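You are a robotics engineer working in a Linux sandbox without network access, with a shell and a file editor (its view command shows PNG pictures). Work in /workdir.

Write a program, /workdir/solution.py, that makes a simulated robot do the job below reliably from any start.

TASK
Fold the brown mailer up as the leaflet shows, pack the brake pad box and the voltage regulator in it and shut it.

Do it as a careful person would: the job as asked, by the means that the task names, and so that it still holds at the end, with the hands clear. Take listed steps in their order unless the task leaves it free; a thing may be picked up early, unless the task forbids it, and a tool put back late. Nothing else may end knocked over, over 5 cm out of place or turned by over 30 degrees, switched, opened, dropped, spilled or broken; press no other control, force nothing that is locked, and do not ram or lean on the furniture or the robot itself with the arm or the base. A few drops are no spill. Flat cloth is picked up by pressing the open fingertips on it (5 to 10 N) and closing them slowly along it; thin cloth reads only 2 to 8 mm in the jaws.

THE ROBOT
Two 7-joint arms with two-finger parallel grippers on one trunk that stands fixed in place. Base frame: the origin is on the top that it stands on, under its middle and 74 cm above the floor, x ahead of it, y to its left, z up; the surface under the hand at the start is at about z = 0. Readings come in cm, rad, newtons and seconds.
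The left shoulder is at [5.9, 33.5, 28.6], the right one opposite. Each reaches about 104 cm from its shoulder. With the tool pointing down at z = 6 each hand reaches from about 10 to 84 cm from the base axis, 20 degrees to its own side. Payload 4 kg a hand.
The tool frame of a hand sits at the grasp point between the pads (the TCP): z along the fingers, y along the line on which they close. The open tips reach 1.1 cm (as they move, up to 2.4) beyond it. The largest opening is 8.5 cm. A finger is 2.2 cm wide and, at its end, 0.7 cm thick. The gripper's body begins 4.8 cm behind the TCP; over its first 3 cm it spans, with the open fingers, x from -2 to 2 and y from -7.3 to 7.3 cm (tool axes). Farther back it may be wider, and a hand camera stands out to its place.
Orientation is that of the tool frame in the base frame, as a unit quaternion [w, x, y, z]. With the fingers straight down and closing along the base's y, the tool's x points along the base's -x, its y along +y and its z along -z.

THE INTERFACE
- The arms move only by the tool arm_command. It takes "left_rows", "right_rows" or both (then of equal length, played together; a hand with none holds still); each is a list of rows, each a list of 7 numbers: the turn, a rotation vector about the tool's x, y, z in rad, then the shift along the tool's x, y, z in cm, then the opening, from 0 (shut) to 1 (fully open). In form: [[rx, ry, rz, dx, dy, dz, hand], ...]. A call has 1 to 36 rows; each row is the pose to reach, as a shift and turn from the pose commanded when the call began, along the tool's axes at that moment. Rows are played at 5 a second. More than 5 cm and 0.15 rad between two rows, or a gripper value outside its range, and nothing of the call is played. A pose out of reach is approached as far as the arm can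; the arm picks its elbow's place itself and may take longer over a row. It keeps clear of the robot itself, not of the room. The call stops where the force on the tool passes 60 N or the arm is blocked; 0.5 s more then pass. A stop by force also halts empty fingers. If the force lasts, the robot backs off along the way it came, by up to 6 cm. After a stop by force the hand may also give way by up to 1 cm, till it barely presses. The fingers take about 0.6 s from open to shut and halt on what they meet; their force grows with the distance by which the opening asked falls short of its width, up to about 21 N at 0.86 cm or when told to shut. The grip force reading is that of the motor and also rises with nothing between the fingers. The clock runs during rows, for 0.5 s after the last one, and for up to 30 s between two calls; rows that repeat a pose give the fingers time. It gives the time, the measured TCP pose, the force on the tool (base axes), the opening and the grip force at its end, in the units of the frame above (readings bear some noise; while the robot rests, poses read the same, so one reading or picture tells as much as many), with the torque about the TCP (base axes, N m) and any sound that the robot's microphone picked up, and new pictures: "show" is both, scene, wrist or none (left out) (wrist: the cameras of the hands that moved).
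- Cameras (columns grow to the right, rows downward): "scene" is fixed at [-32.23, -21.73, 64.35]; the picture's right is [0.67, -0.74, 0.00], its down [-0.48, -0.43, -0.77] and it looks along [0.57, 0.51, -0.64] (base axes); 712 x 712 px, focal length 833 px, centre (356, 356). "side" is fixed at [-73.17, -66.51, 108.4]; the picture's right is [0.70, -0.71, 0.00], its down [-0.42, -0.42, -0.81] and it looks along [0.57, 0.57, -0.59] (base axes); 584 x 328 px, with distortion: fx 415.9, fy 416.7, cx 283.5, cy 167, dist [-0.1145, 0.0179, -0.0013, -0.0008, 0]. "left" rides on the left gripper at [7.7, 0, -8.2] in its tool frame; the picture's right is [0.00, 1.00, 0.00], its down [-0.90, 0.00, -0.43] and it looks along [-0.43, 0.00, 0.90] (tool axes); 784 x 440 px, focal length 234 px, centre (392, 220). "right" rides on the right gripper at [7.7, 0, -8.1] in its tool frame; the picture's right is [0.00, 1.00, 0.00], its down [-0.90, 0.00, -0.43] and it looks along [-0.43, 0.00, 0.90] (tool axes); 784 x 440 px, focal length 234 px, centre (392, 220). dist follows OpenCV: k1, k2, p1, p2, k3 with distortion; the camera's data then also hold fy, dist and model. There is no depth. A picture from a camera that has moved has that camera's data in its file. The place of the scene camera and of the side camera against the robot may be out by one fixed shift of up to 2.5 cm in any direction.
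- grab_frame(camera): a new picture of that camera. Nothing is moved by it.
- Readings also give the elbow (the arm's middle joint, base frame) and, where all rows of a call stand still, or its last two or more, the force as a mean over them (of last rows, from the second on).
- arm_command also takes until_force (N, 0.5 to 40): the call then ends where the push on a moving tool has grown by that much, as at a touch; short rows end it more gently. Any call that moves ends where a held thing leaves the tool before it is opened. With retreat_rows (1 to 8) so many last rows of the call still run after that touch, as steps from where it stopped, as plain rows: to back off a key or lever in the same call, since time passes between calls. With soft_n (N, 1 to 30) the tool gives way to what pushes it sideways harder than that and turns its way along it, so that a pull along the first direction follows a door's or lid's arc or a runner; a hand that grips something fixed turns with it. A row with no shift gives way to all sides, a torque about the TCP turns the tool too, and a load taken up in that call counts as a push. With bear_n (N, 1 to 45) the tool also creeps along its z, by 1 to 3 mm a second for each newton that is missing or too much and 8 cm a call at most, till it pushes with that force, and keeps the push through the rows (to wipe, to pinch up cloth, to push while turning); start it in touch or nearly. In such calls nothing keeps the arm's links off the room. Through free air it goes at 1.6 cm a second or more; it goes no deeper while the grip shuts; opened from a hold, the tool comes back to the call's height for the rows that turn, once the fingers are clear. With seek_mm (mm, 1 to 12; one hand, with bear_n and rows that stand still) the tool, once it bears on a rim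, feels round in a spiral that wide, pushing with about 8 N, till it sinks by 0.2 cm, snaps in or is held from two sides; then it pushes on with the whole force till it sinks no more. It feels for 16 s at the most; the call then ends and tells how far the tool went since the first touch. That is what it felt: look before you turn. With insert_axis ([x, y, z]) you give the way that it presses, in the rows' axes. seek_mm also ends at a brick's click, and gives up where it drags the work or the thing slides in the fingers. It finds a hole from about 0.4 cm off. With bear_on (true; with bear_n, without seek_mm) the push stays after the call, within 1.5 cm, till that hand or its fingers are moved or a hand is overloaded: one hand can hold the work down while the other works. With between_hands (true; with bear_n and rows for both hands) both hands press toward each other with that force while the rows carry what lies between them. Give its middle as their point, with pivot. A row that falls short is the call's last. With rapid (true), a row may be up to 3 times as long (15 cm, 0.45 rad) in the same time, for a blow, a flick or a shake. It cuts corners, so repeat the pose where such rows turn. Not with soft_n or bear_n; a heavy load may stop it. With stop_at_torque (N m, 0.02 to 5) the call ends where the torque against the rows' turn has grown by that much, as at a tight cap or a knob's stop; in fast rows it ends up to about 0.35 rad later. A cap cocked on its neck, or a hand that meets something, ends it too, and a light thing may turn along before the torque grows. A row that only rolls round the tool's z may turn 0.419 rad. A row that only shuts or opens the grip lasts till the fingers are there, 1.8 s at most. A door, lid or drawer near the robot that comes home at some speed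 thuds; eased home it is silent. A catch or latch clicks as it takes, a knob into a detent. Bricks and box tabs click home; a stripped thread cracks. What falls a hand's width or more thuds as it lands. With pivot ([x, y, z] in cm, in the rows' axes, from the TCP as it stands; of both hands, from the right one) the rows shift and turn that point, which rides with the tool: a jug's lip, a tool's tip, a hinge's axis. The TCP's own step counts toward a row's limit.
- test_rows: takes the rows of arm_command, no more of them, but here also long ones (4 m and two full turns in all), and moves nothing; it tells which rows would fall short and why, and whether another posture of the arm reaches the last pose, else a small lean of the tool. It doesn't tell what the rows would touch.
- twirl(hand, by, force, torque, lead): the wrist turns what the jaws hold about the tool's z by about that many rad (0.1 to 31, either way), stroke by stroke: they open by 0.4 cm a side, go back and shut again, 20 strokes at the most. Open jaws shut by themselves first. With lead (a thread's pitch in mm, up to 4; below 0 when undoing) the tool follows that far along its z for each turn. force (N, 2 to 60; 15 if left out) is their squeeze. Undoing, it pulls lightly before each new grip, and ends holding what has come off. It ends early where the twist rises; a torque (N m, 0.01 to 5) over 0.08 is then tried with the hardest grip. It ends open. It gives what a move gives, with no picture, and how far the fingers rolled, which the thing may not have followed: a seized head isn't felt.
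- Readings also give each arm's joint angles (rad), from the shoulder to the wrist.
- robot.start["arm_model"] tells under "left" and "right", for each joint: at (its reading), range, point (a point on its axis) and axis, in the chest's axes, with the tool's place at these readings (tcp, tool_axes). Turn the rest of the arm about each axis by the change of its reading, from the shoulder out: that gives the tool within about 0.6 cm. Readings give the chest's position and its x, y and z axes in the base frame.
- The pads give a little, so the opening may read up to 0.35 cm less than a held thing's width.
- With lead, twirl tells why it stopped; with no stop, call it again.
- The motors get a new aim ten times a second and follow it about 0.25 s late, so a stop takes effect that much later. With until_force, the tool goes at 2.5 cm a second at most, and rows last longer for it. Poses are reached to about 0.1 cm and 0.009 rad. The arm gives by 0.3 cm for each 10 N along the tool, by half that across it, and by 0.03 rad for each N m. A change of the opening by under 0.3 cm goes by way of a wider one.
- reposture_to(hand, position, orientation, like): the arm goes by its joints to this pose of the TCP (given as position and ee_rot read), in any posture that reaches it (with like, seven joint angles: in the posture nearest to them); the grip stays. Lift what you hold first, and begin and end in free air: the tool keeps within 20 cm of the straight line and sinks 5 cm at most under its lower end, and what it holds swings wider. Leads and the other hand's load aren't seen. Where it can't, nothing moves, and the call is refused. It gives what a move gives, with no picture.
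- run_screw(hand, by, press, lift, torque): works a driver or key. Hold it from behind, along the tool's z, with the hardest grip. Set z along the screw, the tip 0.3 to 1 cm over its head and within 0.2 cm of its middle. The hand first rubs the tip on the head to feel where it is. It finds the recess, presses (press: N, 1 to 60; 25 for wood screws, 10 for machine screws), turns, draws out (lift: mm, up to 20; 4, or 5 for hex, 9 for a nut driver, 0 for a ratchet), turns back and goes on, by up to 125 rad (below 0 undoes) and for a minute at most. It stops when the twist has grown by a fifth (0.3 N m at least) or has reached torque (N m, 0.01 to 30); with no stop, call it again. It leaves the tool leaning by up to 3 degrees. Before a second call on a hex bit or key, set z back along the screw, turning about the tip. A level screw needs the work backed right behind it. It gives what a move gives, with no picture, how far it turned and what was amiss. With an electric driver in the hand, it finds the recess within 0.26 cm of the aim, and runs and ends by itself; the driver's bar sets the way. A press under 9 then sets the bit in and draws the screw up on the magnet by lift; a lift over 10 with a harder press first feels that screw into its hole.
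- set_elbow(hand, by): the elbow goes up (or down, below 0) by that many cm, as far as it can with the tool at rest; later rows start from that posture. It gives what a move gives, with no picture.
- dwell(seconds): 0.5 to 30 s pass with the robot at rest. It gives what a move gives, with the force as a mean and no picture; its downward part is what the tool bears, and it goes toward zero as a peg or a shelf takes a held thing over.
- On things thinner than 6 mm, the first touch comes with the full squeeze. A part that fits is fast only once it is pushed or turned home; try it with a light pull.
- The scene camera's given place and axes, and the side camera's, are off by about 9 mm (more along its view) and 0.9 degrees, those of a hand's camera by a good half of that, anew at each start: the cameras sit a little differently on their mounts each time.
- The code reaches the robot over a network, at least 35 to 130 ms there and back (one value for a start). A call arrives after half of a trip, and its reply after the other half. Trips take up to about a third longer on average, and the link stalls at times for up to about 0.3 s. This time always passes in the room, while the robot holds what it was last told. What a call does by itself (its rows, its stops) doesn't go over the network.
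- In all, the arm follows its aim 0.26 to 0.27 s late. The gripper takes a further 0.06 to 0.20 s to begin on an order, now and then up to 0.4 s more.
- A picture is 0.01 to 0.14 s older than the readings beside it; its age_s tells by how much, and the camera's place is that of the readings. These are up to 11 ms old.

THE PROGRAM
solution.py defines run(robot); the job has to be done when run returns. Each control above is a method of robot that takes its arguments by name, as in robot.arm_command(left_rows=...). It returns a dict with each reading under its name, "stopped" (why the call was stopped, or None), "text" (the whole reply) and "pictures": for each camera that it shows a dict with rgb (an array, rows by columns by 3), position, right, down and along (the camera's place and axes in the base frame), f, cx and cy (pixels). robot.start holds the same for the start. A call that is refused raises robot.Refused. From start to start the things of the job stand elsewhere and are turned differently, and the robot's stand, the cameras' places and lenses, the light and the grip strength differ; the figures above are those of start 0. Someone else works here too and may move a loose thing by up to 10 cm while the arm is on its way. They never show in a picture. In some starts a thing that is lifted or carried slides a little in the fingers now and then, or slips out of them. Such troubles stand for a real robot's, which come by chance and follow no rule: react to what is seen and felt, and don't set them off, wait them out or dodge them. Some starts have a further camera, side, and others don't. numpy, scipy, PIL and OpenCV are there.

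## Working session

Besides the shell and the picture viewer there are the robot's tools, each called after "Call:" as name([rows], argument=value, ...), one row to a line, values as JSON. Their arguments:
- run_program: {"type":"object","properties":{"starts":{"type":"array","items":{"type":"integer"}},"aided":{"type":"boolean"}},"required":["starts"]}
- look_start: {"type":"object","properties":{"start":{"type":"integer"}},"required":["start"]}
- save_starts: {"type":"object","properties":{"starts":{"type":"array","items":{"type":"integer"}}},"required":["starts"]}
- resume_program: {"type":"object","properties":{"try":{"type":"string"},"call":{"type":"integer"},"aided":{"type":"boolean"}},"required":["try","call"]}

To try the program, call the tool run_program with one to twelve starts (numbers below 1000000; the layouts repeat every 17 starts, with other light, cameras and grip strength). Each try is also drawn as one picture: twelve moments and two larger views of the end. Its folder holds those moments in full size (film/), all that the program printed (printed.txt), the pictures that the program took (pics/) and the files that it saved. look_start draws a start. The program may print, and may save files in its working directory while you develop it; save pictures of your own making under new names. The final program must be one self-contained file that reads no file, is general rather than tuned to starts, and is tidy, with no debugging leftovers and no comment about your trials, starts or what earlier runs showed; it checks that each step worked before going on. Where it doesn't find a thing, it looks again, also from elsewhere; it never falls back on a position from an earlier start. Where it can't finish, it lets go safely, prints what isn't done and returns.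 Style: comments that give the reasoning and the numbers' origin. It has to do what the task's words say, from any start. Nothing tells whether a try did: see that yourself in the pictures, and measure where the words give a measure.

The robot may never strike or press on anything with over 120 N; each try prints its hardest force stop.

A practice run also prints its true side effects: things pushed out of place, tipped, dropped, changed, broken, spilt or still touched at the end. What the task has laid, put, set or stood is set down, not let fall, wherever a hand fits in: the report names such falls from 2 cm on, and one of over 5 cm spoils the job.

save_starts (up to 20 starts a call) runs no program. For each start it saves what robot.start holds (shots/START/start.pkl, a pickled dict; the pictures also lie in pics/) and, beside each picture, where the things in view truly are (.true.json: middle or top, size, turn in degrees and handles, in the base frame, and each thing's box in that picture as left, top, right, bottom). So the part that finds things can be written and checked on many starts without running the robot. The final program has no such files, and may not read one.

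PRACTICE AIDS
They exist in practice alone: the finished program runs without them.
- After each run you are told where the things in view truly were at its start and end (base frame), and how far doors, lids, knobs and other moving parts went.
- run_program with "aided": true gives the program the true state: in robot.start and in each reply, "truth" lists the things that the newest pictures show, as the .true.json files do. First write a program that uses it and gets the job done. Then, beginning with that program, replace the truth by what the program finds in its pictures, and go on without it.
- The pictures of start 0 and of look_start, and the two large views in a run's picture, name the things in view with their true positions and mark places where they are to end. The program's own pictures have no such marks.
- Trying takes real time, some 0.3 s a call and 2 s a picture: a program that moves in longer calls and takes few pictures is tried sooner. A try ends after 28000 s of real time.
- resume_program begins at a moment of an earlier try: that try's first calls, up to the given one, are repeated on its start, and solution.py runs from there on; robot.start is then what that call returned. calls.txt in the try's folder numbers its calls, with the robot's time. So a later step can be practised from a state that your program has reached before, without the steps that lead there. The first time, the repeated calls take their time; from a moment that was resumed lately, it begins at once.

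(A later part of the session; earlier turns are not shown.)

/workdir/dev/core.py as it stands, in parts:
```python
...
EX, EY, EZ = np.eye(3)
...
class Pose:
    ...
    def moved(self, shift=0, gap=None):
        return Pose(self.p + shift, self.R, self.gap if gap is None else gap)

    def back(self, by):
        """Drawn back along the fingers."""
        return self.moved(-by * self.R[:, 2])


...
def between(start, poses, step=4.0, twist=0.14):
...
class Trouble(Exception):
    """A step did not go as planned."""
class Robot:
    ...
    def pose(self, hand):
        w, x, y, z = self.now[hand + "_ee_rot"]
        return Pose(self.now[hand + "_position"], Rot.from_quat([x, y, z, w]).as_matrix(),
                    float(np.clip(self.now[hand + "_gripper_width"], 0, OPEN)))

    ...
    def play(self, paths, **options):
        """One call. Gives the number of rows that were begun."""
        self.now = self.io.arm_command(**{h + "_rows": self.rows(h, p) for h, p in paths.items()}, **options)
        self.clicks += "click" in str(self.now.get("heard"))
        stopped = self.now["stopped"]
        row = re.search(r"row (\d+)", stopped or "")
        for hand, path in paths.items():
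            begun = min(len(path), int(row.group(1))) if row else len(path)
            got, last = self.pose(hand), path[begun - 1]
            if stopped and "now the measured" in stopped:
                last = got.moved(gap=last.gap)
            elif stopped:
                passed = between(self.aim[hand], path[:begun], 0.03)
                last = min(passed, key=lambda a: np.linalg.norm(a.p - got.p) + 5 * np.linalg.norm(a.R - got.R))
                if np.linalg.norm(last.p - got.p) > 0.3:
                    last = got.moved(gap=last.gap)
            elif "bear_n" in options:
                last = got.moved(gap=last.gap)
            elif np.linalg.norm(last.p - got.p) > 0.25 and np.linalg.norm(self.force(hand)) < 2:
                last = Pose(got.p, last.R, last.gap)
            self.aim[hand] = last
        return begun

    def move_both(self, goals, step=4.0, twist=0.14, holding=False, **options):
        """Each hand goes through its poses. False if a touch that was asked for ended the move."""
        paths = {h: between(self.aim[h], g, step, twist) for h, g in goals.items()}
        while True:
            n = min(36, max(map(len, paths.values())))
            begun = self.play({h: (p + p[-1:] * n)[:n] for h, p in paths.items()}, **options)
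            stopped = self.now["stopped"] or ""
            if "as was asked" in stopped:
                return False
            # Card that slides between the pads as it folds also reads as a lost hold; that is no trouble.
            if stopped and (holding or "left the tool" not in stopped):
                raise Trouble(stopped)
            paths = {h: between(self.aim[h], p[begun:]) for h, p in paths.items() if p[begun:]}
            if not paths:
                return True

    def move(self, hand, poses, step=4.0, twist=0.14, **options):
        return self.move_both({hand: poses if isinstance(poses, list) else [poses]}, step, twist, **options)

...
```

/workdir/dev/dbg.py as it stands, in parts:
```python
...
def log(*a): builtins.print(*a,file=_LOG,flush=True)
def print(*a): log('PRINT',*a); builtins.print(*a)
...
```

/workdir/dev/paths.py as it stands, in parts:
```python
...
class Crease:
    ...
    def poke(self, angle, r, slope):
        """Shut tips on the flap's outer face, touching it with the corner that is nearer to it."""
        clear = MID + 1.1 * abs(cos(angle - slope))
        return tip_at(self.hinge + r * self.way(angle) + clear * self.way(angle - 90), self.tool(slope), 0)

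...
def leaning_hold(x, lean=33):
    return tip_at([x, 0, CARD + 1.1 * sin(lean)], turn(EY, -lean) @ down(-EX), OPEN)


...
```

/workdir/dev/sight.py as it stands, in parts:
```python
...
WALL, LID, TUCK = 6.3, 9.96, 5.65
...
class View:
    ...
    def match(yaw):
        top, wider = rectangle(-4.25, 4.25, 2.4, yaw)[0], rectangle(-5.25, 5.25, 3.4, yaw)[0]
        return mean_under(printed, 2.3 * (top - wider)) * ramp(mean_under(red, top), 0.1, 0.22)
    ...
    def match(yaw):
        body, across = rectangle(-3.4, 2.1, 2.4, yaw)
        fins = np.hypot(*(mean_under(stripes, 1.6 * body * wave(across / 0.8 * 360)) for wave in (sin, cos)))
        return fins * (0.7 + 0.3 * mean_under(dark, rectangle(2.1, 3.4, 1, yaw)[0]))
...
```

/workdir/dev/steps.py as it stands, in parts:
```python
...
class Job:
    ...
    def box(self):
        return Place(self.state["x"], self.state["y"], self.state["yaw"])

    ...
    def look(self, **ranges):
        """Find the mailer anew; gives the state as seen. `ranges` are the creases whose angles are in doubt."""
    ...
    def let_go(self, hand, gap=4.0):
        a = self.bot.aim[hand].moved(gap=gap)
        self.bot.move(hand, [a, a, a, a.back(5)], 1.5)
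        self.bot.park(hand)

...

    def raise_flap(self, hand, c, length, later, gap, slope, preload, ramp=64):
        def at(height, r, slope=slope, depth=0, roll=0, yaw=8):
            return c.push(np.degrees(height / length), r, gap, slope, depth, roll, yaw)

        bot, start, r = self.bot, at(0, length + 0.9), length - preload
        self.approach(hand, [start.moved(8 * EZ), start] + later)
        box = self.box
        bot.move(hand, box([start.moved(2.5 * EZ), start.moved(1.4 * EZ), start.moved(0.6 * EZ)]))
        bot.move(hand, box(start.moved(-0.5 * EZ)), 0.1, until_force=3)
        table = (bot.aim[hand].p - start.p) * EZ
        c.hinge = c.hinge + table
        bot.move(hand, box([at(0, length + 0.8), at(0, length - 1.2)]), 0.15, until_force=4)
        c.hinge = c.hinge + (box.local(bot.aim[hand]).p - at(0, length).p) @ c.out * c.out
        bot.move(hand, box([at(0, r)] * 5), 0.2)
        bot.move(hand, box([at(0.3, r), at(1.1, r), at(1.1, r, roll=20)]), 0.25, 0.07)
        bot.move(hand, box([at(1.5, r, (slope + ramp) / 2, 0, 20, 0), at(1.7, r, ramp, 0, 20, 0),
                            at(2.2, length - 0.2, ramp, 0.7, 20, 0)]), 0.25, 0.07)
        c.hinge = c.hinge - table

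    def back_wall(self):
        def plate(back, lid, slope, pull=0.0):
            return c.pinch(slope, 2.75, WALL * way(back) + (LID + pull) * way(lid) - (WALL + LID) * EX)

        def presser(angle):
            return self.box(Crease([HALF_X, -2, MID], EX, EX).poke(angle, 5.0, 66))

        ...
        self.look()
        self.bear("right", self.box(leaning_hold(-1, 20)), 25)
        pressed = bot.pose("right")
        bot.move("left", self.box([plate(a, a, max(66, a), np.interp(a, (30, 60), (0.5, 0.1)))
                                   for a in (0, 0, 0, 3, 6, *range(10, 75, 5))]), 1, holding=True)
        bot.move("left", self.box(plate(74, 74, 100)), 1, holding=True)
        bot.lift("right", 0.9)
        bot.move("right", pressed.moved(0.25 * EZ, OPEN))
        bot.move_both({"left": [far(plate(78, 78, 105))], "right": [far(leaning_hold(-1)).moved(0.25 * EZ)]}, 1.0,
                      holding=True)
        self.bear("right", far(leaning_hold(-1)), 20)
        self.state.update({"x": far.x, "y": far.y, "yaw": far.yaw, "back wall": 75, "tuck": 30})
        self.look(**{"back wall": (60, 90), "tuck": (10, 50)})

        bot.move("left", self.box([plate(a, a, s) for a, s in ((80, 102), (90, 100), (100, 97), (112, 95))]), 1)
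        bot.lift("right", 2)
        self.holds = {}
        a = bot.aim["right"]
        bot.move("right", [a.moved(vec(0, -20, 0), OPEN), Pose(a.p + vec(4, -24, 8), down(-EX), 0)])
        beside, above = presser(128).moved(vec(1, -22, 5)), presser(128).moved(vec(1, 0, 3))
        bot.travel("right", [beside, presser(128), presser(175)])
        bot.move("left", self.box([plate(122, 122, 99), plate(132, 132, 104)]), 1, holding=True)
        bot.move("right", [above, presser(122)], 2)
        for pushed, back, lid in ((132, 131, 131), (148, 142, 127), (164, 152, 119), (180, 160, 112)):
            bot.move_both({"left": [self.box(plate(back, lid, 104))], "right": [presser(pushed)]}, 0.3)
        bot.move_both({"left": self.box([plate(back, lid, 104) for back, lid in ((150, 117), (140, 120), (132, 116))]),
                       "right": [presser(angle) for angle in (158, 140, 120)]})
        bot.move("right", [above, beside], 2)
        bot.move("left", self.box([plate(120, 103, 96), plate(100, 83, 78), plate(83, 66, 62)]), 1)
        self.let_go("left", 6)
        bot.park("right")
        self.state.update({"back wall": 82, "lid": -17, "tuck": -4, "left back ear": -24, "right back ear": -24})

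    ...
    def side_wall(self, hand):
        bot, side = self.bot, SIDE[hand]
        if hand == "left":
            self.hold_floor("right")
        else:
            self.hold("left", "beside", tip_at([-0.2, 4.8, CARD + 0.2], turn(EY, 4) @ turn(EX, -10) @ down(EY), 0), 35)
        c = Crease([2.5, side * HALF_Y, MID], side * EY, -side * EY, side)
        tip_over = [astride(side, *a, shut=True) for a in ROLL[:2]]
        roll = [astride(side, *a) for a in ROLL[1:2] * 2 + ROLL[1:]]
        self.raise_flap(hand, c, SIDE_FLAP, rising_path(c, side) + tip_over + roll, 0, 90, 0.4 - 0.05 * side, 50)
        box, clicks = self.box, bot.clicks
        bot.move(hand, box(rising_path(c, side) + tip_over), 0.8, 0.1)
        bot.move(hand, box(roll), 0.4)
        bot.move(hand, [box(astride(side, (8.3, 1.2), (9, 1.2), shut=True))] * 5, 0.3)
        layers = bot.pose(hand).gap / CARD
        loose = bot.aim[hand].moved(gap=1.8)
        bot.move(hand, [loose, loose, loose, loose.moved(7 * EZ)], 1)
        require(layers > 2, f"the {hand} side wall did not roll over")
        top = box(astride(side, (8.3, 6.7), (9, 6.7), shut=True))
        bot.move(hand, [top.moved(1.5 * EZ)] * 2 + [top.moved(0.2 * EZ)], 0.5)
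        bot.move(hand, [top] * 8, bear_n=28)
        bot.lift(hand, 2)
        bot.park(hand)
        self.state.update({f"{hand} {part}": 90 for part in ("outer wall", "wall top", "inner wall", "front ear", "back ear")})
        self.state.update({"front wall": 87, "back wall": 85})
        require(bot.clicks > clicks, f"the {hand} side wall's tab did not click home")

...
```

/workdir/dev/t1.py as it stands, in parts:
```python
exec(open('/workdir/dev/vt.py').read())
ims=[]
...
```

Call:
run_program(starts=[7], aided=true)

```text
start 7: the program ran to its end; ended at 299 s after 122 calls; force stops 1, the hardest at 65 N; side effects: returns is still touched; returns left side is still touched; picture: runs/042_start7/film.png
truly, at the start (base frame, cm): brown mailer middle [9.0, 14.6, 0.2], turned -91.0 degrees; brake pad box middle [27.0, -3.2, 0.9], turned -22.0 degrees; brown mailer inside top [9.4, 14.6, 0.3], turned -91.0 degrees; voltage regulator middle [26.6, 44.3, 0.9], turned 151.0 degrees; mailer leaflet middle [50.0, 21.8, 13.3], turned -89.0 degrees; brown mailer tuck flap middle [33.2, 14.2, 0.2], turned to -0.0 degrees (shut 90.0, open 0.0); brown mailer right lid wing middle [25.3, 4.3, 0.2], turned to 0.0 degrees (shut 90.0, open 0.0); brown mailer lid middle [25.5, 14.3, 0.2], turned to -0.0 degrees (shut 90.0, open 0.0); brown mailer left lid wing middle [25.6, 24.3, 0.2], turned to 0.0 degrees (shut 90.0, open 0.0); brown mailer back wall middle [17.3, 14.5, 0.2], turned to -0.0 degrees (shut 90.0, open 0.0); brown mailer right back ear middle [17.0, 3.7, 0.2], turned to 0.0 degrees (shut 90.0, open 0.0); red plug middle [23.2, -11.4, 0.7], turned -90.0 degrees; brown mailer left back ear middle [17.4, 25.2, 0.2], turned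 to 0.0 degrees (shut 90.0, open 0.0); red plug middle [23.2, -16.6, 0.7], turned -90.0 degrees; blue plug middle [23.2, -19.9, 0.7], turned -90.0 degrees
truly, at the end (base frame, cm): brown mailer middle [26.7, 17.6, 0.2], turned -89.0 degrees; brake pad box middle [33.9, -11.5, 0.9], turned 0.0 degrees; brown mailer inside top [27.1, 17.6, 0.3], turned -89.0 degrees; voltage regulator middle [34.0, 46.5, 0.9], turned -180.0 degrees; brown mailer front wall middle [18.5, 17.5, 0.2], turned to 0.4 degrees (shut 90.0, open 0.0); brown mailer left outer wall middle [26.6, 29.6, 0.2], turned to -0.0 degrees (shut 90.0, open 0.0); brown mailer left back ear middle [33.0, 28.4, 3.0], turned to -15.5 degrees (shut 90.0, open 0.0); brown mailer left wall top middle [26.5, 33.1, 0.2], turned to 0.5 degrees (shut 90.0, open 0.0); brown mailer back wall middle [32.6, 17.7, 3.2], turned to 77.7 degrees (shut 90.0, open 0.0); brown mailer right front ear middle [18.7, 6.8, 0.2], turned to 0.2 degrees (shut 90.0, open 0.0); brown mailer left front ear middle [18.4, 28.3, 0.2], turned to 0.1 degrees (shut 90.0, open 0.0); brown mailer left inner wall middle [26.5, 36.5, 0.2], turned to -0.0 degrees (shut 90.0, open 0.0); brown mailer left lid wing middle [35.3, 27.7, 10.8], turned to 0.2 degrees (shut 90.0, open 0.0); brown mailer right outer wall middle [26.9, 5.6, 0.2], turned to 0.2 degrees (shut 90.0, open 0.0); brown mailer lid middle [35.5, 17.7, 10.8], turned to -14.2 degrees (shut 90.0, open 0.0); brown mailer right back ear middle [33.3, 7.0, 3.0], turned to -15.5 degrees (shut 90.0, open 0.0)
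truly, parts that move: brown mailer tuck flap turns from 90 (shut) to 0 (open) degrees: -0 at the start, -28.1 to 70.2 on the way, -3.3 at the end; brown mailer right lid wing turns from 90 (shut) to 0 (open) degrees: 0 at the start, 0 to 0.2 on the way, 0.2 at the end; brown mailer lid turns from 90 (shut) to 0 (open) degrees: -0 at the start, -37.5 to 10.7 on the way, -14.2 at the end; brown mailer left lid wing turns from 90 (shut) to 0 (open) degrees: 0 at the start, 0 to 0.2 on the way, 0.2 at the end; brown mailer back wall turns from 90 (shut) to 0 (open) degrees: -0 at the start, -0.1 to 152.5 on the way, 77.7 at the end; brown mailer right back ear turns from 90 (shut) to 0 (open) degrees: 0 at the start, -33.2 to 0.2 on the way, -15.5 at the end; brown mailer left back ear turns from 90 (shut) to 0 (open) degrees: 0 at the start, -33.2 to 0.1 on the way, -15.5 at the end; brown mailer left inner wall turns from 90 (shut) to 0 (open) degrees: -0 at the start, -0 to -0 on the way, -0 at the end
stopped in row 29 (right hand): the force on the tool passed its limit at 65 N (the readings are from after the stop) (hand on the other arm); the commanded pose is now the measured one
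```

```bash
cd /workdir/dev; ./L | grep -v -E '^ [0-9]+ (park|travel|views_from):[^|]*$' | cut -c1-220
```

```text
042_start7
STEP 0 look at the table 0.0 0
 1 park:277 L [34.1 48 24 ] w8.50 | box 9.0 14.6 -1
 SURVEY 0.97 (9.2 14.6 -1) [0.19, 0.03, 0.12] leaflet (40.9 21.8 2) work (28.3 17.5 0) ['(26.6 44.4 152)>(34.0 46.5 0)', '(27.1 -3.1 339)>(34.0 -11.5 0)']
STEP 19 set the voltage regulator aside 48.5 88
 22 ITEM 26.5 44.1 152 ERR [-0.01 -0.2 ] 1.0
 23 pick:898 L [27 44 4.9] w6.25
 24 pick:899 L [27 43.9 2.8] w6.25
 25 pick:901 L [27 43.9 2.8] w4.41
 26 set_aside:911 L [34.6 46.6 4 ] w4.41 | volta [34.1 46.6 2.1] 180.0
 27 set_aside:912 L [34.5 46.5 2.8] w4.41 | volta [33.9 46.5 0.9] 180.0
 28 let_go:972 L [35.7 46.6 7.7] w6.45
STEP 29 set the brake pad box aside 95.3 152
 32 ITEM 27.1 -3.1 339 ERR [-0.09 -0.11] 1.0
 33 pick:898 R [27.1 -3.2 4.6] err[-0.02 -0.08 -0.23] w6.60
 34 pick:899 R [27.1 -3.2 2.6] w6.60
 35 pick:901 R [27.2 -3.1 2.8] F[0 -1 2] w4.80
 36 set_aside:911 R [33.8 -11.5 4 ] w4.80 | brake [ 33.8 -11.5 2.1] 0.0
 37 set_aside:912 R [34 -11.5 2.8] w4.80 | brake [ 33.9 -11.5 1. ] 0.0
 38 let_go:972 R [33.9 -11.4 7.8] w6.84
STEP 39 fold up the back wall 115.3 184
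 45 LOOK q[0.96] 9.2 14.7 -1 ERR 0.21 0.06 0.13 
 46 approach:942 R [22.9 14.3 9.9] w8.50
 47 bear:947 R [22.8 14.4 2.2] w8.50
 48 bear:948 R [22.9 14.4 1.7] err[0 0 -0.41] F[-3 -6 24] w8.50
ROOM left approach:939 0.05
 51 travel:304 L [34.6 13.7 10.2] err[-0.23 -0.07 -0.11] w5.07 | box 9.0 14.7 -1
 54 LOOK q[0.9] 9.2 14.6 -1 ERR 0.16 -0.07 0.24 
 55 approach:942 L [35 14 10.4] w5.07
 56 raise_flap:1015 L [35 14 3] w5.07
 57 raise_flap:1016 L [35.2 14 2.4] err[0.29 0.04 0.56] w5.07 touch
 58 raise_flap:1019 L [33.9 14 2.4] err[1.15 0 -0.01] w5.05 touch
 59 raise_flap:1021 L [33.8 14 2.4] err[0.55 0.02 0.02] F[10 -0 -0] w5.24
 60 raise_flap:1022 L [33.7 13.4 2.8] err[0.5 0.11 -0.02] F[8 2 0] w5.24 | T=9
 61 raise_flap:1023 L [34.2 13.8 4 ] err[0.64 0.16 -0.02] F[12 0 -1] w5.27 | T=13
 62 back_wall:1042 L [30 14.3 5.9] err[0.38 0 0.11] F[6 0 2] w5.18 | box 8.9 14.7 -1 T=70
 63 back_wall:1044 L [32.1 14.4 5 ] F[1 0 4] w0.27
 64 lift:260 R [22.7 14.4 2.5] err[-0.15 0 -1.26] w8.50
 65 back_wall:1049 R [9.6 17.4 3.8] w8.50
 66 back_wall:1050 L [34.1 17.6 5 ] F[-0 -1 4] w0.32 | box 10.9 17.2 1
 69 LOOK q[0.83] 11.0 17.2 1 ERR 0.13 -0.03 -0.02 
 70 bear:947 R [9.6 17.1 2.2] w8.50
 71 bear:948 R [9.6 17.2 1.6] err[0.1 0 -0.42] F[0 -7 24] w8.50
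 72 back_wall:1055 L [23.5 17.6 20.2] F[2 5 0] w0.32 | box 10.9 17.3 1 B=65 L=8 T=-2
 73 back_wall:1057 L [19.6 17.5 20.8] F[2 3 1] w0.32 | B=67 L=11 T=22
 74 lift:260 R [9.7 17.2 1.6] err[0.05 0.06 -0.88] F[1 0 8] w8.50
 75 back_wall:1059 R [9.6 17.1 1.7] F[1 0 4] w8.50 | box 10.8 17.3 1
 76 back_wall:1060 L [35.5 17.6 21.2] w0.27 R [26.5 17.4 2 ] err[-0.23 -0.06 -0.09] F[-2 1 6] w8.50 | box 26.8 17.5 0 tilt 3 F=3 L=6 T=30
 77 bear:947 R [26.5 17.4 2 ] err[-0.22 -0.06 -0.25] F[-2 2 5] w8.50
 78 bear:948 R [26.6 17.5 1.8] err[-0.14 0.01 -0.3 ] F[-3 -3 19] w8.50 | box 26.9 17.5 0 tilt 1
 81 LOOK q[0.77] 27.1 17.5 0 B=70 T=20 ERR 0.20 -0.01 0.16 T-10
 82 back_wall:1066 L [25.5 17.6 20.4] F[2 1 -2] w0.27 | box 27.0 17.5 -0 B=109 T=-18
 83 lift:260 R [26.5 17.3 2.7] err[-0.06 -0.19 -1.13] w8.50 | box 26.5 17.5 -0
 84 back_wall:1070 R [30.7 -6.5 10.6] err[0.2 0.14 -0.06] w0.03
 87 travel:304 R [31.6 -6.5 11.4] err[0.1 -0.01 -0.25] w0.03 | box 26.4 17.5 -0
 88 back_wall:1073 L [19.9 17.6 17.4] err[-0.04 0.08 0.2 ] F[1 0 2] w0.27 | box 26.7 17.5 -0 F=1 B=128 T=-28
 89 back_wall:1074 R [31 15.6 7.2] err[0.01 0.05 0.26] w0.03
 90 back_wall:1076 L [20.1 17.6 17.6] err[-0.08 0.05 0.19] F[-1 1 3] w0.27 R [30.2 15.4 6.4] F[2 1 1] w0.03 | B=130 L=-0 T=-26
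 91 back_wall:1076 L [19.7 17.5 17.2] err[-0.16 0.04 0.22] F[-4 1 3] w0.27 R [29.4 15.4 5.8] err[0.49 -0.09 0.51] F[8 -2 8] w0.03 | B=140 L=-12 T=-24 lBe=-5 rBe=-5
 92 back_wall:1076 L [20.1 17.5 17.1] err[-0.34 0.03 0.3 ] F[-10 2 13] w0.33 R [29 15.4 5.2] err[0.72 -0.09 1.23] F[8 -5 20] w0.03 | B=146 L=-23 T=-20 lBe=-18 rBe=-18
 93 back_wall:1076 L [20.9 17.5 16.9] err[-0.28 -0.01 0.39] F[-8 1 14] w0.28 R [28.7 15.4 4.6] err[0.66 -0.07 1.7 ] F[7 -9 28] w0.03 | B=152 L=-38 T=-12 lBe=-33 rBe=-33
 94 back_wall:1077 L [22.2 17.5 18.9] w0.28 R [31 15.4 7 ] w0.03 | box 26.4 17.5 -0 B=128 L=-12 lBe=-16 rBe=-16
 95 back_wall:1079 R [31.4 -6.6 11.8] w0.03
 96 back_wall:1080 L [39.2 17.7 19.9] err[-0.06 0.19 -0.15] w0.28 | box 26.5 17.7 -0 tilt 1 B=79 L=-14 T=-3
 97 let_go:972 L [41.7 17.6 24.4] err[0.1 -0.11 0.15] w5.99 | box 26.5 17.7 -0
 99 park:277 R [32.8 -10 24 ] w0.03 | box 26.5 17.7 0
STEP 99 fold up the front wall 245.5 501
ROOM left approach:939 0.05
 105 LOOK q[0.93] 26.6 17.6 0 ERR 0.11 -0.07 0.12 
 106 approach:942 L [28.9 25.2 9.5] w8.47
 107 bear:947 L [29.1 25.4 2 ] err[0.26 0.15 0.16] w8.47 | box 26.5 17.7 -0
 108 bear:948 L [28.9 25.2 1.3] err[0.09 0.03 -0.44] F[-4 -0 40] w8.50
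 113 LOOK q[0.86] 26.6 17.7 0 ERR 0.06 0.02 0.11 
 114 approach:942 R [13 15.5 10.5] w0.03
 115 raise_flap:1015 R [12.9 15.3 3 ] w0.03
 116 raise_flap:1016 R [12.9 15.4 2.4] err[-0 0.04 0.54] w0.03 touch
 117 raise_flap:1019 R [13.9 15.4 2.5] err[-1.12 0.07 0.04] w0.03 touch
 118 raise_flap:1021 R [14 15.3 2.4] err[-0.63 -0.02 -0.02] F[-10 -1 0] w0.03 | box 26.6 17.7 0
 119 raise_flap:1022 R [14.1 15.9 3 ] err[-0.5 -0.18 -0 ] rot0.06 F[-9 -2 -0] w0.03 right hand out of reach, approached as far as the arm can: row 10 (row 10: the arm would meet the other arm; short by 0.1 cm and 0.052 r
 120 raise_flap:1023 R [14.1 15.9 3 ] err[0.02 -0.35 0.16] rot0.47 F[-8 -2 0] w0.03 right hand out of reach, approached as far as the arm can: row 1 (row 1: the arm would meet the other arm; short by 0.1 cm and 0.07 rad)
 121 front_wall:1099 R [16.7 15.3 4.9] err[-4.68 -0.16 -2.17] rot0.67 w0.03 right hand out of reach, approached as far as the arm can: row 6 (row 6: the arm would meet the other arm; short by 0.4 cm and 0.0 rad) | F=0
 122 front_wall:1100 R [21.4 16.6 2.8] err[-3.22 1.11 0.86] rot0.67 F[0 -1 4] w0.03 STOP in row 29 (right hand): the force on the tool passed its limit at 65 N (the readin stops so far: 1, the hardest at 65 N
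PRINT stopped in row 29 (right hand): the force on the tool passed its limit at 65 N (the readings are from after the stop) (hand on the other arm); the commanded pose is now the measured one
END 122 620 F=0 B=78 L=-14 T=-3 lFe=0 rFe=0 lBe=-16 rBe=-16 lO=-0 lT=0 lI=-0 rO=0 rT=-0 rI=-0 lW=0 rW=0 x=27 y=18 yaw=1
```

```bash
cd /workdir/dev && cat > ed.py <<'E'
def sub(f,*pairs):
    f='/workdir/dev/'+f+'.py'; s=open(f).read()
    for a,b in zip(pairs[::2],pairs[1::2]):
        assert s.count(a)==1,(s.count(a),a)
        s=s.replace(a,b)
    open(f,'w').write(s)
def swap(f,start,end,new):
    f='/workdir/dev/'+f+'.py'; s=open(f).read(); a=s.index(start); b=s.index(end,a+1) if end else len(s)
    open(f,'w').write(s[:a]+new+s[b:])
E
python3 - <<'E'
from ed import *
sub('steps','def raise_flap(self, hand, c, length, later, gap, slope, preload, ramp=64):','def raise_flap(self, hand, c, length, later, gap, slope, preload):',
'''        bot.move(hand, box([at(0.3, r), at(1.1, r), at(1.1, r, roll=20)]), 0.25, 0.07)
        bot.move(hand, box([at(1.5, r, (slope + ramp) / 2, 0, 20, 0), at(1.7, r, ramp, 0, 20, 0),
                            at(2.2, length - 0.2, ramp, 0.7, 20, 0)]), 0.25, 0.07)
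''','''        if length <= WALL:
            bot.move(hand, box([at(0.3, r), at(1.1, r), at(2, r), at(2.9, r, yaw=0)]), 0.25, 0.07)
        else:
            bot.move(hand, box([at(0.3, r), at(1.1, r), at(1.1, r, roll=20)]), 0.25, 0.07)
            bot.move(hand, box([at(1.5, r, 70, 0, 20, 0), at(1.7, r, 50, 0, 20, 0),
                                at(2.2, length - 0.2, 50, 0.7, 20, 0)]), 0.25, 0.07)
''',
'''        bot.move_both({"left": [far(plate(78, 78, 105))], "right": [far(leaning_hold(-1)).moved(0.25 * EZ)]}, 1.0,
                      holding=True)''','''        bot.move_both({"left": [far(plate(78, 78, 105).moved(2 * EX))],
                       "right": [far(leaning_hold(-1)).moved(0.25 * EZ)]}, 1.0, holding=True)''',
'poke(angle, 5.0, 66)','poke(angle, 5.4, 66)',
'(180, 160, 112))','(180, 160, 112), (184, 162, 111))',
'''plate(100, 83, 78), plate(83, 66, 62)]), 1)
        self.let_go("left", 6)''','''plate(100, 83, 82), plate(83, 68, 74)]), 1)
        self.let_go("left", 3.5)''',
'self.bot.move(hand, [a, a, a, a.back(5)], 1.5)','self.bot.move(hand, [a, a, a, a.back(3)], 1.5)',
'"back wall": 75, "tuck": 30}','"back wall": 70, "lid": 6, "tuck": 30}',
'self.look(**{"back wall": (60, 90), "tuck": (10, 50)})','self.look(**{"back wall": (55, 85)})')
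sub('core','''                raise Trouble(stopped)
''','''                raise Trouble(stopped)
            for shift, turned in re.findall(r"short by ([\\d.]+) cm and ([\\d.]+) rad", self.now["text"]):
                if float(shift) > 1 or float(turned) > 0.15:
                    raise Trouble("an arm does not reach its pose")
''')
E
grep -h "out of reach" ../runs/042_start7/*.txt | cut -c1-600 | tail -3; ./B o
```

```text
  119 raise_flap:1022 R [14.1 15.9 3 ] err[-0.5 -0.18 -0 ] rot0.06 F[-9 -2 -0] w0.03  right hand out of reach, approached as far as the arm can: row 10 (row 10: the arm would meet the other arm; short by 0.1 cm and 0.052 rad) | box 26.7 17.6 1 F=6
  120 raise_flap:1023 R [14.1 15.9 3 ] err[0.02 -0.35 0.16] rot0.47 F[-8 -2 0] w0.03  right hand out of reach, approached as far as the arm can: row 1 (row 1: the arm would meet the other arm; short by 0.1 cm and 0.07 rad) | 
  121 front_wall:1099 R [16.7 15.3 4.9] err[-4.68 -0.16 -2.17] rot0.67 w0.03  right hand out of reach, approached as far as the arm can: row 6 (row 6: the arm would meet the other arm; short by 0.4 cm and 0.0 rad) |  F=0
```

```bash
cd /workdir/dev && python3 - <<'E'
from ed import *
swap('core','            for shift, turned in re.findall','            paths = {h: between(self.aim[h], p[begun:])','''            for hand, path in paths.items():
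                if "out of reach" in self.now["text"] and self.pose(hand).distance(path[:begun][-1]) > 1.5:
                    self.aim[hand] = self.pose(hand).moved(gap=self.aim[hand].gap)
                    raise Trouble(f"the {hand} arm does not reach its pose")
''')
sub('core','key=lambda a: np.linalg.norm(a.p - got.p) + 5 * np.linalg.norm(a.R - got.R))','key=got.distance)',
'''    def back(self, by):''','''    def distance(self, other):
        return np.linalg.norm(self.p - other.p) + 5 * np.linalg.norm(self.R - other.R)

    def back(self, by):''')
sub('steps','0.4 - 0.05 * side, 50)','0.4 - 0.05 * side)')
E
cat > L <<'E'
#!/usr/bin/env python3
# L [RUN[_startN]] [a:b] : summary of the logs, or all lines of calls a..b
import sys,glob,re
a=sys.argv[1:]; last=sorted(glob.glob('/workdir/runs/*'))[-1].split('/')[-1][:3]
run=a.pop(0) if a and ':' not in a[0] else last
if run.startswith('s'): run=last+'_start'+run[1:]
for d in sorted(glob.glob(f'/workdir/runs/{run}') or glob.glob(f'/workdir/runs/{run}_*')):
    L=[re.sub(r' \| ?$','',re.sub(' +',' ',l.rstrip())) for l in open(d+'/log.txt')]; print('==',d[14:])
    if a:
        lo,hi=map(int,a[0].split(':')); n=0
        for l in L:
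            m=re.match(r'(STEP)? (\d+) ',l); n=int(m[2]) if m else n
            if lo<=n<=hi and not re.match(r' \d+ (park|travel|views_from|approach):[^|]*w[\d.]+ *$',l): print(l[:230])
        continue
    E=[(max(abs(float(m[3])),abs(float(m[4])),abs(float(m[5]))/6),m[1]) for l in L for m in [re.match(r' (\d+) LOOK q(\[.*\]).* ERR (\S+) (\S+) (\S+)',l)] if m]
    Q=[(max(eval(m[2])),m[1]) for l in L for m in [re.match(r' (\d+) LOOK q(\[.*?\])',l)] if m]
    print(' steps',*[l.split()[1] for l in L if l.startswith('STEP')],'| worst looks',[(round(e,2),c) for e,c in sorted(E)[-3:]],sorted(Q)[:3])
    for i,l in enumerate(L):
        if l.startswith(('PRINT','END','Traceback','REPOSTURE')) or 'Error' in l or 'out of reach' in l or 'STOP' in l and 'left the tool' not in l: print(l[:230])
E
./B o
```

```text
(no output)
```

Call:
run_program(starts=[7,3,10,4], aided=true)

```text
start 7: the program ran to its end; ended at 166 s after 62 calls; force stops 0; side effects: returns lid is still touched; picture: runs/043_start7/film.png
truly, at the start (base frame, cm): brown mailer middle [9.0, 14.6, 0.2], turned -91.0 degrees; brake pad box middle [27.0, -3.2, 0.9], turned -22.0 degrees; brown mailer inside top [9.4, 14.6, 0.3], turned -91.0 degrees; voltage regulator middle [26.6, 44.3, 0.9], turned 151.0 degrees; mailer leaflet middle [50.0, 21.8, 13.3], turned -89.0 degrees; brown mailer tuck flap middle [33.2, 14.2, 0.2], turned to -0.0 degrees (shut 90.0, open 0.0); brown mailer right lid wing middle [25.3, 4.3, 0.2], turned to 0.0 degrees (shut 90.0, open 0.0); brown mailer lid middle [25.5, 14.3, 0.2], turned to -0.0 degrees (shut 90.0, open 0.0); brown mailer left lid wing middle [25.6, 24.3, 0.2], turned to 0.0 degrees (shut 90.0, open 0.0); brown mailer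 back wall middle [17.3, 14.5, 0.2], turned to -0.0 degrees (shut 90.0, open 0.0); brown mailer right back ear middle [17.0, 3.7, 0.2], turned to 0.0 degrees (shut 90.0, open 0.0); red plug middle [23.2, -11.4, 0.7], turned -90.0 degrees; brown mailer left back ear middle [17.4, 25.2, 0.2], turned to 0.0 degrees (shut 90.0, open 0.0); red plug middle [23.2, -16.6, 0.7], turned -90.0 degrees; blue plug middle [23.2, -19.9, 0.7], turned -90.0 degrees
truly, at the end (base frame, cm): brown mailer middle [9.0, 14.7, 0.2], turned -91.0 degrees; brake pad box middle [34.0, -11.4, 0.9], turned 0.0 degrees; brown mailer inside top [9.4, 14.7, 0.3], turned -91.0 degrees; voltage regulator middle [33.9, 46.5, 0.9], turned -180.0 degrees; brown mailer lid middle [25.5, 14.4, 0.1], turned to 0.1 degrees (shut 90.0, open 0.0); brown mailer tuck flap middle [33.2, 14.2, 0.5], turned to 7.0 degrees (shut 90.0, open 0.0); brown mailer back wall middle [17.3, 14.5, 0.2], turned to -0.0 degrees (shut 90.0, open 0.0); brown mailer left lid wing middle [25.6, 24.4, 0.2], turned to 0.2 degrees (shut 90.0, open 0.0); brown mailer right lid wing middle [25.3, 4.4, 0.2], turned to 0.2 degrees (shut 90.0, open 0.0); brown mailer left back ear middle [17.4, 25.3, 0.2], turned to 0.1 degrees (shut 90.0, open 0.0); brown mailer right back ear middle [17.0, 3.8, 0.2], turned to 0.2 degrees (shut 90.0, open 0.0); brown mailer left outer wall middle [9.2, 26.7, 0.2], turned to -0.0 degrees (shut 90.0, open 0.0); brown mailer right outer wall middle [8.8, 2.7, 0.2], turned to 0.0 degrees (shut 90.0, open 0.0); mailer leaflet middle [50.0, 21.8, 13.3], turned -89.0 degrees; brown mailer right wall top middle [8.8, -0.8, 0.2], turned to -0.0 degrees (shut 90.0, open 0.0); brown mailer front wall middle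 [0.7, 14.8, 0.2], turned to -0.0 degrees (shut 90.0, open 0.0)
truly, parts that move: brown mailer tuck flap turns from 90 (shut) to 0 (open) degrees: -0 at the start, -0 to 26 on the way, 7 at the end; brown mailer right lid wing turns from 90 (shut) to 0 (open) degrees: 0 at the start, 0 to 0.2 on the way, 0.2 at the end; brown mailer lid turns from 90 (shut) to 0 (open) degrees: -0 at the start, -0 to 0.1 on the way, 0.1 at the end; brown mailer left lid wing turns from 90 (shut) to 0 (open) degrees: 0 at the start, 0 to 0.2 on the way, 0.2 at the end; brown mailer back wall turns from 90 (shut) to 0 (open) degrees: -0 at the start, -0 to -0 on the way, -0 at the end; brown mailer right back ear turns from 90 (shut) to 0 (open) degrees: 0 at the start, 0 to 0.2 on the way, 0.2 at the end; brown mailer left back ear turns from 90 (shut) to 0 (open) degrees: 0 at the start, 0 to 0.1 on the way, 0.1 at the end; brown mailer left inner wall turns from 90 (shut) to 0 (open) degrees: -0 at the start, -0 to -0 on the way, -0 at the end
the tuck flap did not come up

start 3: the program ran to its end; ended at 308 s after 141 calls; force stops 0; side effects: returns is still touched; returns left side is still touched; picture: runs/043_start3/film.png
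truly, at the start (base frame, cm): brown mailer middle [14.1, 16.5, 0.2], turned -109.0 degrees; brake pad box middle [20.5, -4.3, 0.9], turned 72.0 degrees; brown mailer inside top [14.5, 16.4, 0.3], turned -109.0 degrees; voltage regulator middle [40.7, 39.0, 0.9], turned 47.0 degrees; mailer leaflet middle [53.5, 8.3, 13.3], turned -87.0 degrees; brown mailer tuck flap middle [37.0, 8.7, 0.2], turned to -0.0 degrees (shut 90.0, open 0.0); brown mailer lid middle [29.7, 11.2, 0.2], turned to -0.0 degrees (shut 90.0, open 0.0); brown mailer left lid wing middle [32.9, 20.7, 0.2], turned to 0.0 degrees (shut 90.0, open 0.0); brown mailer right lid wing middle [26.4, 1.8, 0.2], turned to 0.0 degrees (shut 90.0, open 0.0); brown mailer back wall middle [22.0, 13.8, 0.2], turned to -0.0 degrees (shut 90.0, open 0.0); brown mailer left back ear middle [25.3, 24.1, 0.2], turned to 0.0 degrees (shut 90.0, open 0.0); brown mailer right back ear middle [18.3, 3.7, 0.2], turned to 0.0 degrees (shut 90.0, open 0.0); red plug middle [23.2, -11.4, 0.7], turned -90.0 degrees; red plug middle [23.2, -16.6, 0.7], turned -90.0 degrees; brown mailer left outer wall middle [18.0, 27.9, 0.2], turned to -0.0 degrees (shut 90.0, open 0.0); brown mailer left wall top middle [19.1, 31.2, 0.2], turned to -0.0 degrees (shut 90.0, open 0.0)
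truly, at the end (base frame, cm): brown mailer middle [28.4, 18.0, 0.2], turned -90.0 degrees; brake pad box middle [34.0, -11.5, 0.9], turned 180.0 degrees; brown mailer inside top [28.8, 18.0, 0.3], turned -90.0 degrees; voltage regulator middle [29.9, 46.5, 0.9], turned 180.0 degrees; brown mailer left outer wall middle [28.4, 30.0, 0.1], turned to -0.0 degrees (shut 90.0, open 0.0); brown mailer left back ear middle [35.0, 28.5, 3.0], turned to -29.0 degrees (shut 90.0, open 0.0); brown mailer back wall middle [34.0, 18.0, 3.3], turned to 81.5 degrees (shut 90.0, open 0.0); brown mailer left wall top middle [28.3, 33.5, 0.2], turned to 0.5 degrees (shut 90.0, open 0.0); brown mailer left front ear middle [20.2, 28.8, 0.4], turned to 0.1 degrees (shut 90.0, open 0.0); brown mailer left lid wing middle [36.7, 28.1, 10.8], turned to 0.3 degrees (shut 90.0, open 0.0); brown mailer left inner wall middle [28.3, 36.9, 0.2], turned to 0.0 degrees (shut 90.0, open 0.0); brown mailer front wall middle [20.1, 18.0, 0.4], turned to 4.5 degrees (shut 90.0, open 0.0); brown mailer lid middle [36.7, 18.0, 10.8], turned to -18.5 degrees (shut 90.0, open 0.0); brown mailer right back ear middle [35.1, 7.6, 3.0], turned to -29.0 degrees (shut 90.0, open 0.0); brown mailer right outer wall middle [28.4, 6.0, 0.2], turned to 0.3 degrees (shut 90.0, open 0.0); brown mailer tuck flap middle [40.0, 18.1, 17.9], turned to 5.1 degrees (shut 90.0, open 0.0)
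truly, parts that move: brown mailer tuck flap turns from 90 (shut) to 0 (open) degrees: -0 at the start, -28.7 to 75.8 on the way, 5.1 at the end; brown mailer lid turns from 90 (shut) to 0 (open) degrees: -0 at the start, -46 to 7.6 on the way, -18.5 at the end; brown mailer left lid wing turns from 90 (shut) to 0 (open) degrees: 0 at the start, 0 to 0.3 on the way, 0.3 at the end; brown mailer right lid wing turns from 90 (shut) to 0 (open) degrees: 0 at the start, 0 to 0.3 on the way, 0.3 at the end; brown mailer back wall turns from 90 (shut) to 0 (open) degrees: -0 at the start, -0.1 to 158.2 on the way, 81.5 at the end; brown mailer left back ear turns from 90 (shut) to 0 (open) degrees: 0 at the start, -58.1 to 0.3 on the way, -29 at the end; brown mailer right back ear turns from 90 (shut) to 0 (open) degrees: 0 at the start, -58.1 to 0.2 on the way, -29 at the end; brown mailer left outer wall turns from 90 (shut) to 0 (open) degrees: -0 at the start, -0 to 0.5 on the way, -0 at the end
the front wall does not stand

start 10: the program ran to its end; ended at 301 s after 141 calls; force stops 0; side effects: returns is still touched; returns left side is still touched; picture: runs/043_start10/film.png
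truly, at the start (base frame, cm): brown mailer middle [11.7, 16.3, 0.2], turned -73.0 degrees; brake pad box middle [29.8, -2.8, 0.9], turned 85.0 degrees; brown mailer inside top [12.1, 16.4, 0.3], turned -73.0 degrees; voltage regulator middle [25.0, 42.4, 0.9], turned 49.0 degrees; mailer leaflet middle [49.5, 18.0, 13.3], turned -82.0 degrees; brown mailer right lid wing middle [30.4, 11.6, 0.2], turned to 0.0 degrees (shut 90.0, open 0.0); brown mailer right back ear middle [22.7, 8.5, 0.2], turned to 0.0 degrees (shut 90.0, open 0.0); brown mailer tuck flap middle [34.9, 23.5, 0.2], turned to -0.0 degrees (shut 90.0, open 0.0); brown mailer lid middle [27.4, 21.2, 0.2], turned to -0.0 degrees (shut 90.0, open 0.0); red plug middle [23.2, -11.4, 0.7], turned -90.0 degrees; brown mailer right inner wall middle [17.3, -1.7, 0.2], turned to -0.0 degrees (shut 90.0, open 0.0); brown mailer right wall top middle [16.3, 1.5, 0.2], turned to -0.0 degrees (shut 90.0, open 0.0); brown mailer right outer wall middle [15.3, 4.9, 0.2], turned to -0.0 degrees (shut 90.0, open 0.0); brown mailer back wall middle [19.7, 18.8, 0.2], turned to -0.0 degrees (shut 90.0, open 0.0); red plug middle [23.2, -16.6, 0.7], turned -90.0 degrees; blue plug middle [23.2, -19.9, 0.7], turned -90.0 degrees
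truly, at the end (base frame, cm): brown mailer middle [28.1, 17.5, 0.2], turned -89.0 degrees; brake pad box middle [34.0, -11.5, 0.9], turned -180.0 degrees; brown mailer inside top [28.5, 17.5, 0.3], turned -89.0 degrees; voltage regulator middle [29.8, 46.5, 0.9], turned -1.0 degrees; brown mailer left outer wall middle [28.0, 29.5, 0.1], turned to -0.0 degrees (shut 90.0, open 0.0); brown mailer left back ear middle [34.6, 28.1, 3.0], turned to -28.5 degrees (shut 90.0, open 0.0); brown mailer back wall middle [33.7, 17.6, 3.3], turned to 81.2 degrees (shut 90.0, open 0.0); brown mailer left wall top middle [27.9, 33.0, 0.2], turned to 0.4 degrees (shut 90.0, open 0.0); brown mailer left front ear middle [19.8, 28.2, 0.4], turned to 0.2 degrees (shut 90.0, open 0.0); brown mailer left lid wing middle [36.4, 27.6, 10.8], turned to 0.3 degrees (shut 90.0, open 0.0); brown mailer left inner wall middle [27.9, 36.4, 0.2], turned to -0.0 degrees (shut 90.0, open 0.0); brown mailer front wall middle [19.8, 17.4, 0.4], turned to 4.8 degrees (shut 90.0, open 0.0); brown mailer lid middle [36.5, 17.6, 10.8], turned to -18.8 degrees (shut 90.0, open 0.0); brown mailer right back ear middle [34.8, 7.1, 3.0], turned to -28.5 degrees (shut 90.0, open 0.0); brown mailer right outer wall middle [28.2, 5.5, 0.2], turned to 0.1 degrees (shut 90.0, open 0.0); brown mailer tuck flap middle [39.9, 17.6, 17.8], turned to 5.1 degrees (shut 90.0, open 0.0)
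truly, parts that move: brown mailer right lid wing turns from 90 (shut) to 0 (open) degrees: 0 at the start, 0 to 0.3 on the way, 0.3 at the end; brown mailer right back ear turns from 90 (shut) to 0 (open) degrees: 0 at the start, -58.1 to 0.3 on the way, -28.5 at the end; brown mailer tuck flap turns from 90 (shut) to 0 (open) degrees: -0 at the start, -29.2 to 90.3 on the way, 5.1 at the end; brown mailer lid turns from 90 (shut) to 0 (open) degrees: -0 at the start, -45.3 to 7.7 on the way, -18.8 at the end; brown mailer right inner wall turns from 90 (shut) to 0 (open) degrees: -0 at the start, -0 to -0 on the way, -0 at the end; brown mailer right wall top turns from 90 (shut) to 0 (open) degrees: -0 at the start, -0 to -0 on the way, -0 at the end; brown mailer right outer wall turns from 90 (shut) to 0 (open) degrees: -0 at the start, -0 to 0.4 on the way, 0.1 at the end; brown mailer back wall turns from 90 (shut) to 0 (open) degrees: -0 at the start, -0.1 to 158.2 on the way, 81.2 at the end
the front wall does not stand

start 4: the program ran to its end; ended at 83 s after 22 calls; force stops 0; side effects: none; picture: runs/043_start4/film.png
truly, at the start (base frame, cm): brown mailer middle [9.7, 16.7, 0.2], turned -92.0 degrees; brake pad box middle [33.2, -3.6, 0.9], turned -15.0 degrees; brown mailer inside top [10.1, 16.7, 0.3], turned -92.0 degrees; voltage regulator middle [19.3, 44.9, 0.9], turned 132.0 degrees; mailer leaflet middle [51.4, 15.0, 13.3], turned -85.0 degrees; brown mailer tuck flap middle [33.9, 16.0, 0.2], turned to -0.0 degrees (shut 90.0, open 0.0); brown mailer right lid wing middle [25.8, 6.2, 0.2], turned to 0.0 degrees (shut 90.0, open 0.0); brown mailer lid middle [26.1, 16.2, 0.2], turned to -0.0 degrees (shut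 90.0, open 0.0); red plug middle [23.2, -6.4, 0.7], turned -90.0 degrees; brown mailer right back ear middle [17.5, 5.7, 0.2], turned to 0.0 degrees (shut 90.0, open 0.0); brown mailer back wall middle [18.0, 16.4, 0.2], turned to -0.0 degrees (shut 90.0, open 0.0); red plug middle [23.2, -11.6, 0.7], turned -90.0 degrees; brown mailer left lid wing middle [26.4, 26.2, 0.2], turned to 0.0 degrees (shut 90.0, open 0.0); blue plug middle [23.2, -14.9, 0.7], turned -90.0 degrees; brown mailer right outer wall middle [9.3, 4.7, 0.2], turned to -0.0 degrees (shut 90.0, open 0.0); brown mailer right wall top middle [9.2, 1.2, 0.2], turned to -0.0 degrees (shut 90.0, open 0.0)
truly, at the end (base frame, cm): brown mailer middle [9.7, 16.7, 0.2], turned -92.0 degrees; brake pad box middle [33.2, -3.6, 0.9], turned -15.0 degrees; brown mailer inside top [10.1, 16.7, 0.3], turned -92.0 degrees; voltage regulator middle [19.3, 44.9, 0.9], turned 132.0 degrees; brown mailer left inner wall middle [10.3, 35.6, 0.2], turned to -0.0 degrees (shut 90.0, open 0.0); brown mailer left wall top middle [10.2, 32.2, 0.2], turned to -0.0 degrees (shut 90.0, open 0.0); brown mailer left back ear middle [18.2, 27.2, 0.2], turned to 0.0 degrees (shut 90.0, open 0.0); brown mailer left lid wing middle [26.4, 26.2, 0.2], turned to 0.0 degrees (shut 90.0, open 0.0); brown mailer left outer wall middle [10.0, 28.7, 0.2], turned to -0.0 degrees (shut 90.0, open 0.0); red plug middle [23.2, -11.6, 0.7], turned -90.0 degrees; red plug middle [23.2, -6.4, 0.7], turned -90.0 degrees; blue plug middle [23.2, -14.9, 0.7], turned -90.0 degrees; brown mailer left front ear middle [1.9, 27.7, 0.2], turned to -0.0 degrees (shut 90.0, open 0.0); blue plug middle [23.2, -20.1, 0.7], turned -90.0 degrees; brown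 mailer back wall middle [18.0, 16.4, 0.2], turned to -0.0 degrees (shut 90.0, open 0.0); brown mailer lid middle [26.1, 16.2, 0.2], turned to -0.0 degrees (shut 90.0, open 0.0)
truly, parts that move: brown mailer tuck flap turns from 90 (shut) to 0 (open) degrees: -0 at the start, -0 to -0 on the way, -0 at the end; brown mailer right lid wing turns from 90 (shut) to 0 (open) degrees: 0 at the start, 0 to 0 on the way, 0 at the end; brown mailer lid turns from 90 (shut) to 0 (open) degrees: -0 at the start, -0 to -0 on the way, -0 at the end; brown mailer right back ear turns from 90 (shut) to 0 (open) degrees: 0 at the start, 0 to 0 on the way, 0 at the end; brown mailer back wall turns from 90 (shut) to 0 (open) degrees: -0 at the start, -0 to -0 on the way, -0 at the end; brown mailer left lid wing turns from 90 (shut) to 0 (open) degrees: 0 at the start, 0 to 0 on the way, 0 at the end; brown mailer right outer wall turns from 90 (shut) to 0 (open) degrees: -0 at the start, -0 to -0 on the way, -0 at the end; brown mailer right wall top turns from 90 (shut) to 0 (open) degrees: -0 at the start, -0 to -0 on the way, -0 at the end
the voltage regulator is not to be seen
```

```bash
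cd /workdir/dev; ./L
```

```text
== 043_start10
 steps 0 19 29 39 113 | worst looks [(0.22, '119'), (0.22, '82'), (0.25, '94')] [(0.61, '140'), (0.8, '82'), (0.81, '68')]
PRINT the front wall does not stand
END 141 540 F=5 B=81 L=-19 T=5 lFe=0 rFe=0 lBe=-28 rBe=-28 lO=-0 lT=0 lI=-0 rO=0 rT=-0 rI=-0 lW=0 rW=0 x=28 y=18 yaw=0
== 043_start3
 steps 0 19 29 39 113 | worst looks [(0.19, '140'), (0.19, '59'), (0.25, '94')] [(0.62, '140'), (0.65, '94'), (0.85, '127')]
PRINT the front wall does not stand
END 141 552 F=4 B=82 L=-18 T=5 lFe=0 rFe=0 lBe=-29 rBe=-29 lO=-0 lT=0 lI=0 rO=0 rT=-0 rI=-0 lW=0 rW=0 x=28 y=18 yaw=0
== 043_start4
 steps 0 19 | worst looks [] []
PRINT the voltage regulator is not to be seen
END 22 137 F=0 B=-0 L=-0 T=-0 lFe=-0 rFe=nan lBe=0 rBe=0 lO=-0 lT=-0 lI=-0 rO=-0 rT=-0 rI=-0 lW=0 rW=0 x=10 y=17 yaw=-2
== 043_start7
 steps 0 19 29 39 | worst looks [(0.19, '54'), (0.2, '45')] [(0.91, '54'), (0.96, '45')]
PRINT the tuck flap did not come up
END 62 247 F=-0 B=-0 L=0 T=7 lFe=-0 rFe=-0 lBe=0 rBe=0 lO=-0 lT=-0 lI=-0 rO=0 rT=-0 rI=-0 lW=0 rW=0 x=9 y=15 yaw=-1
```

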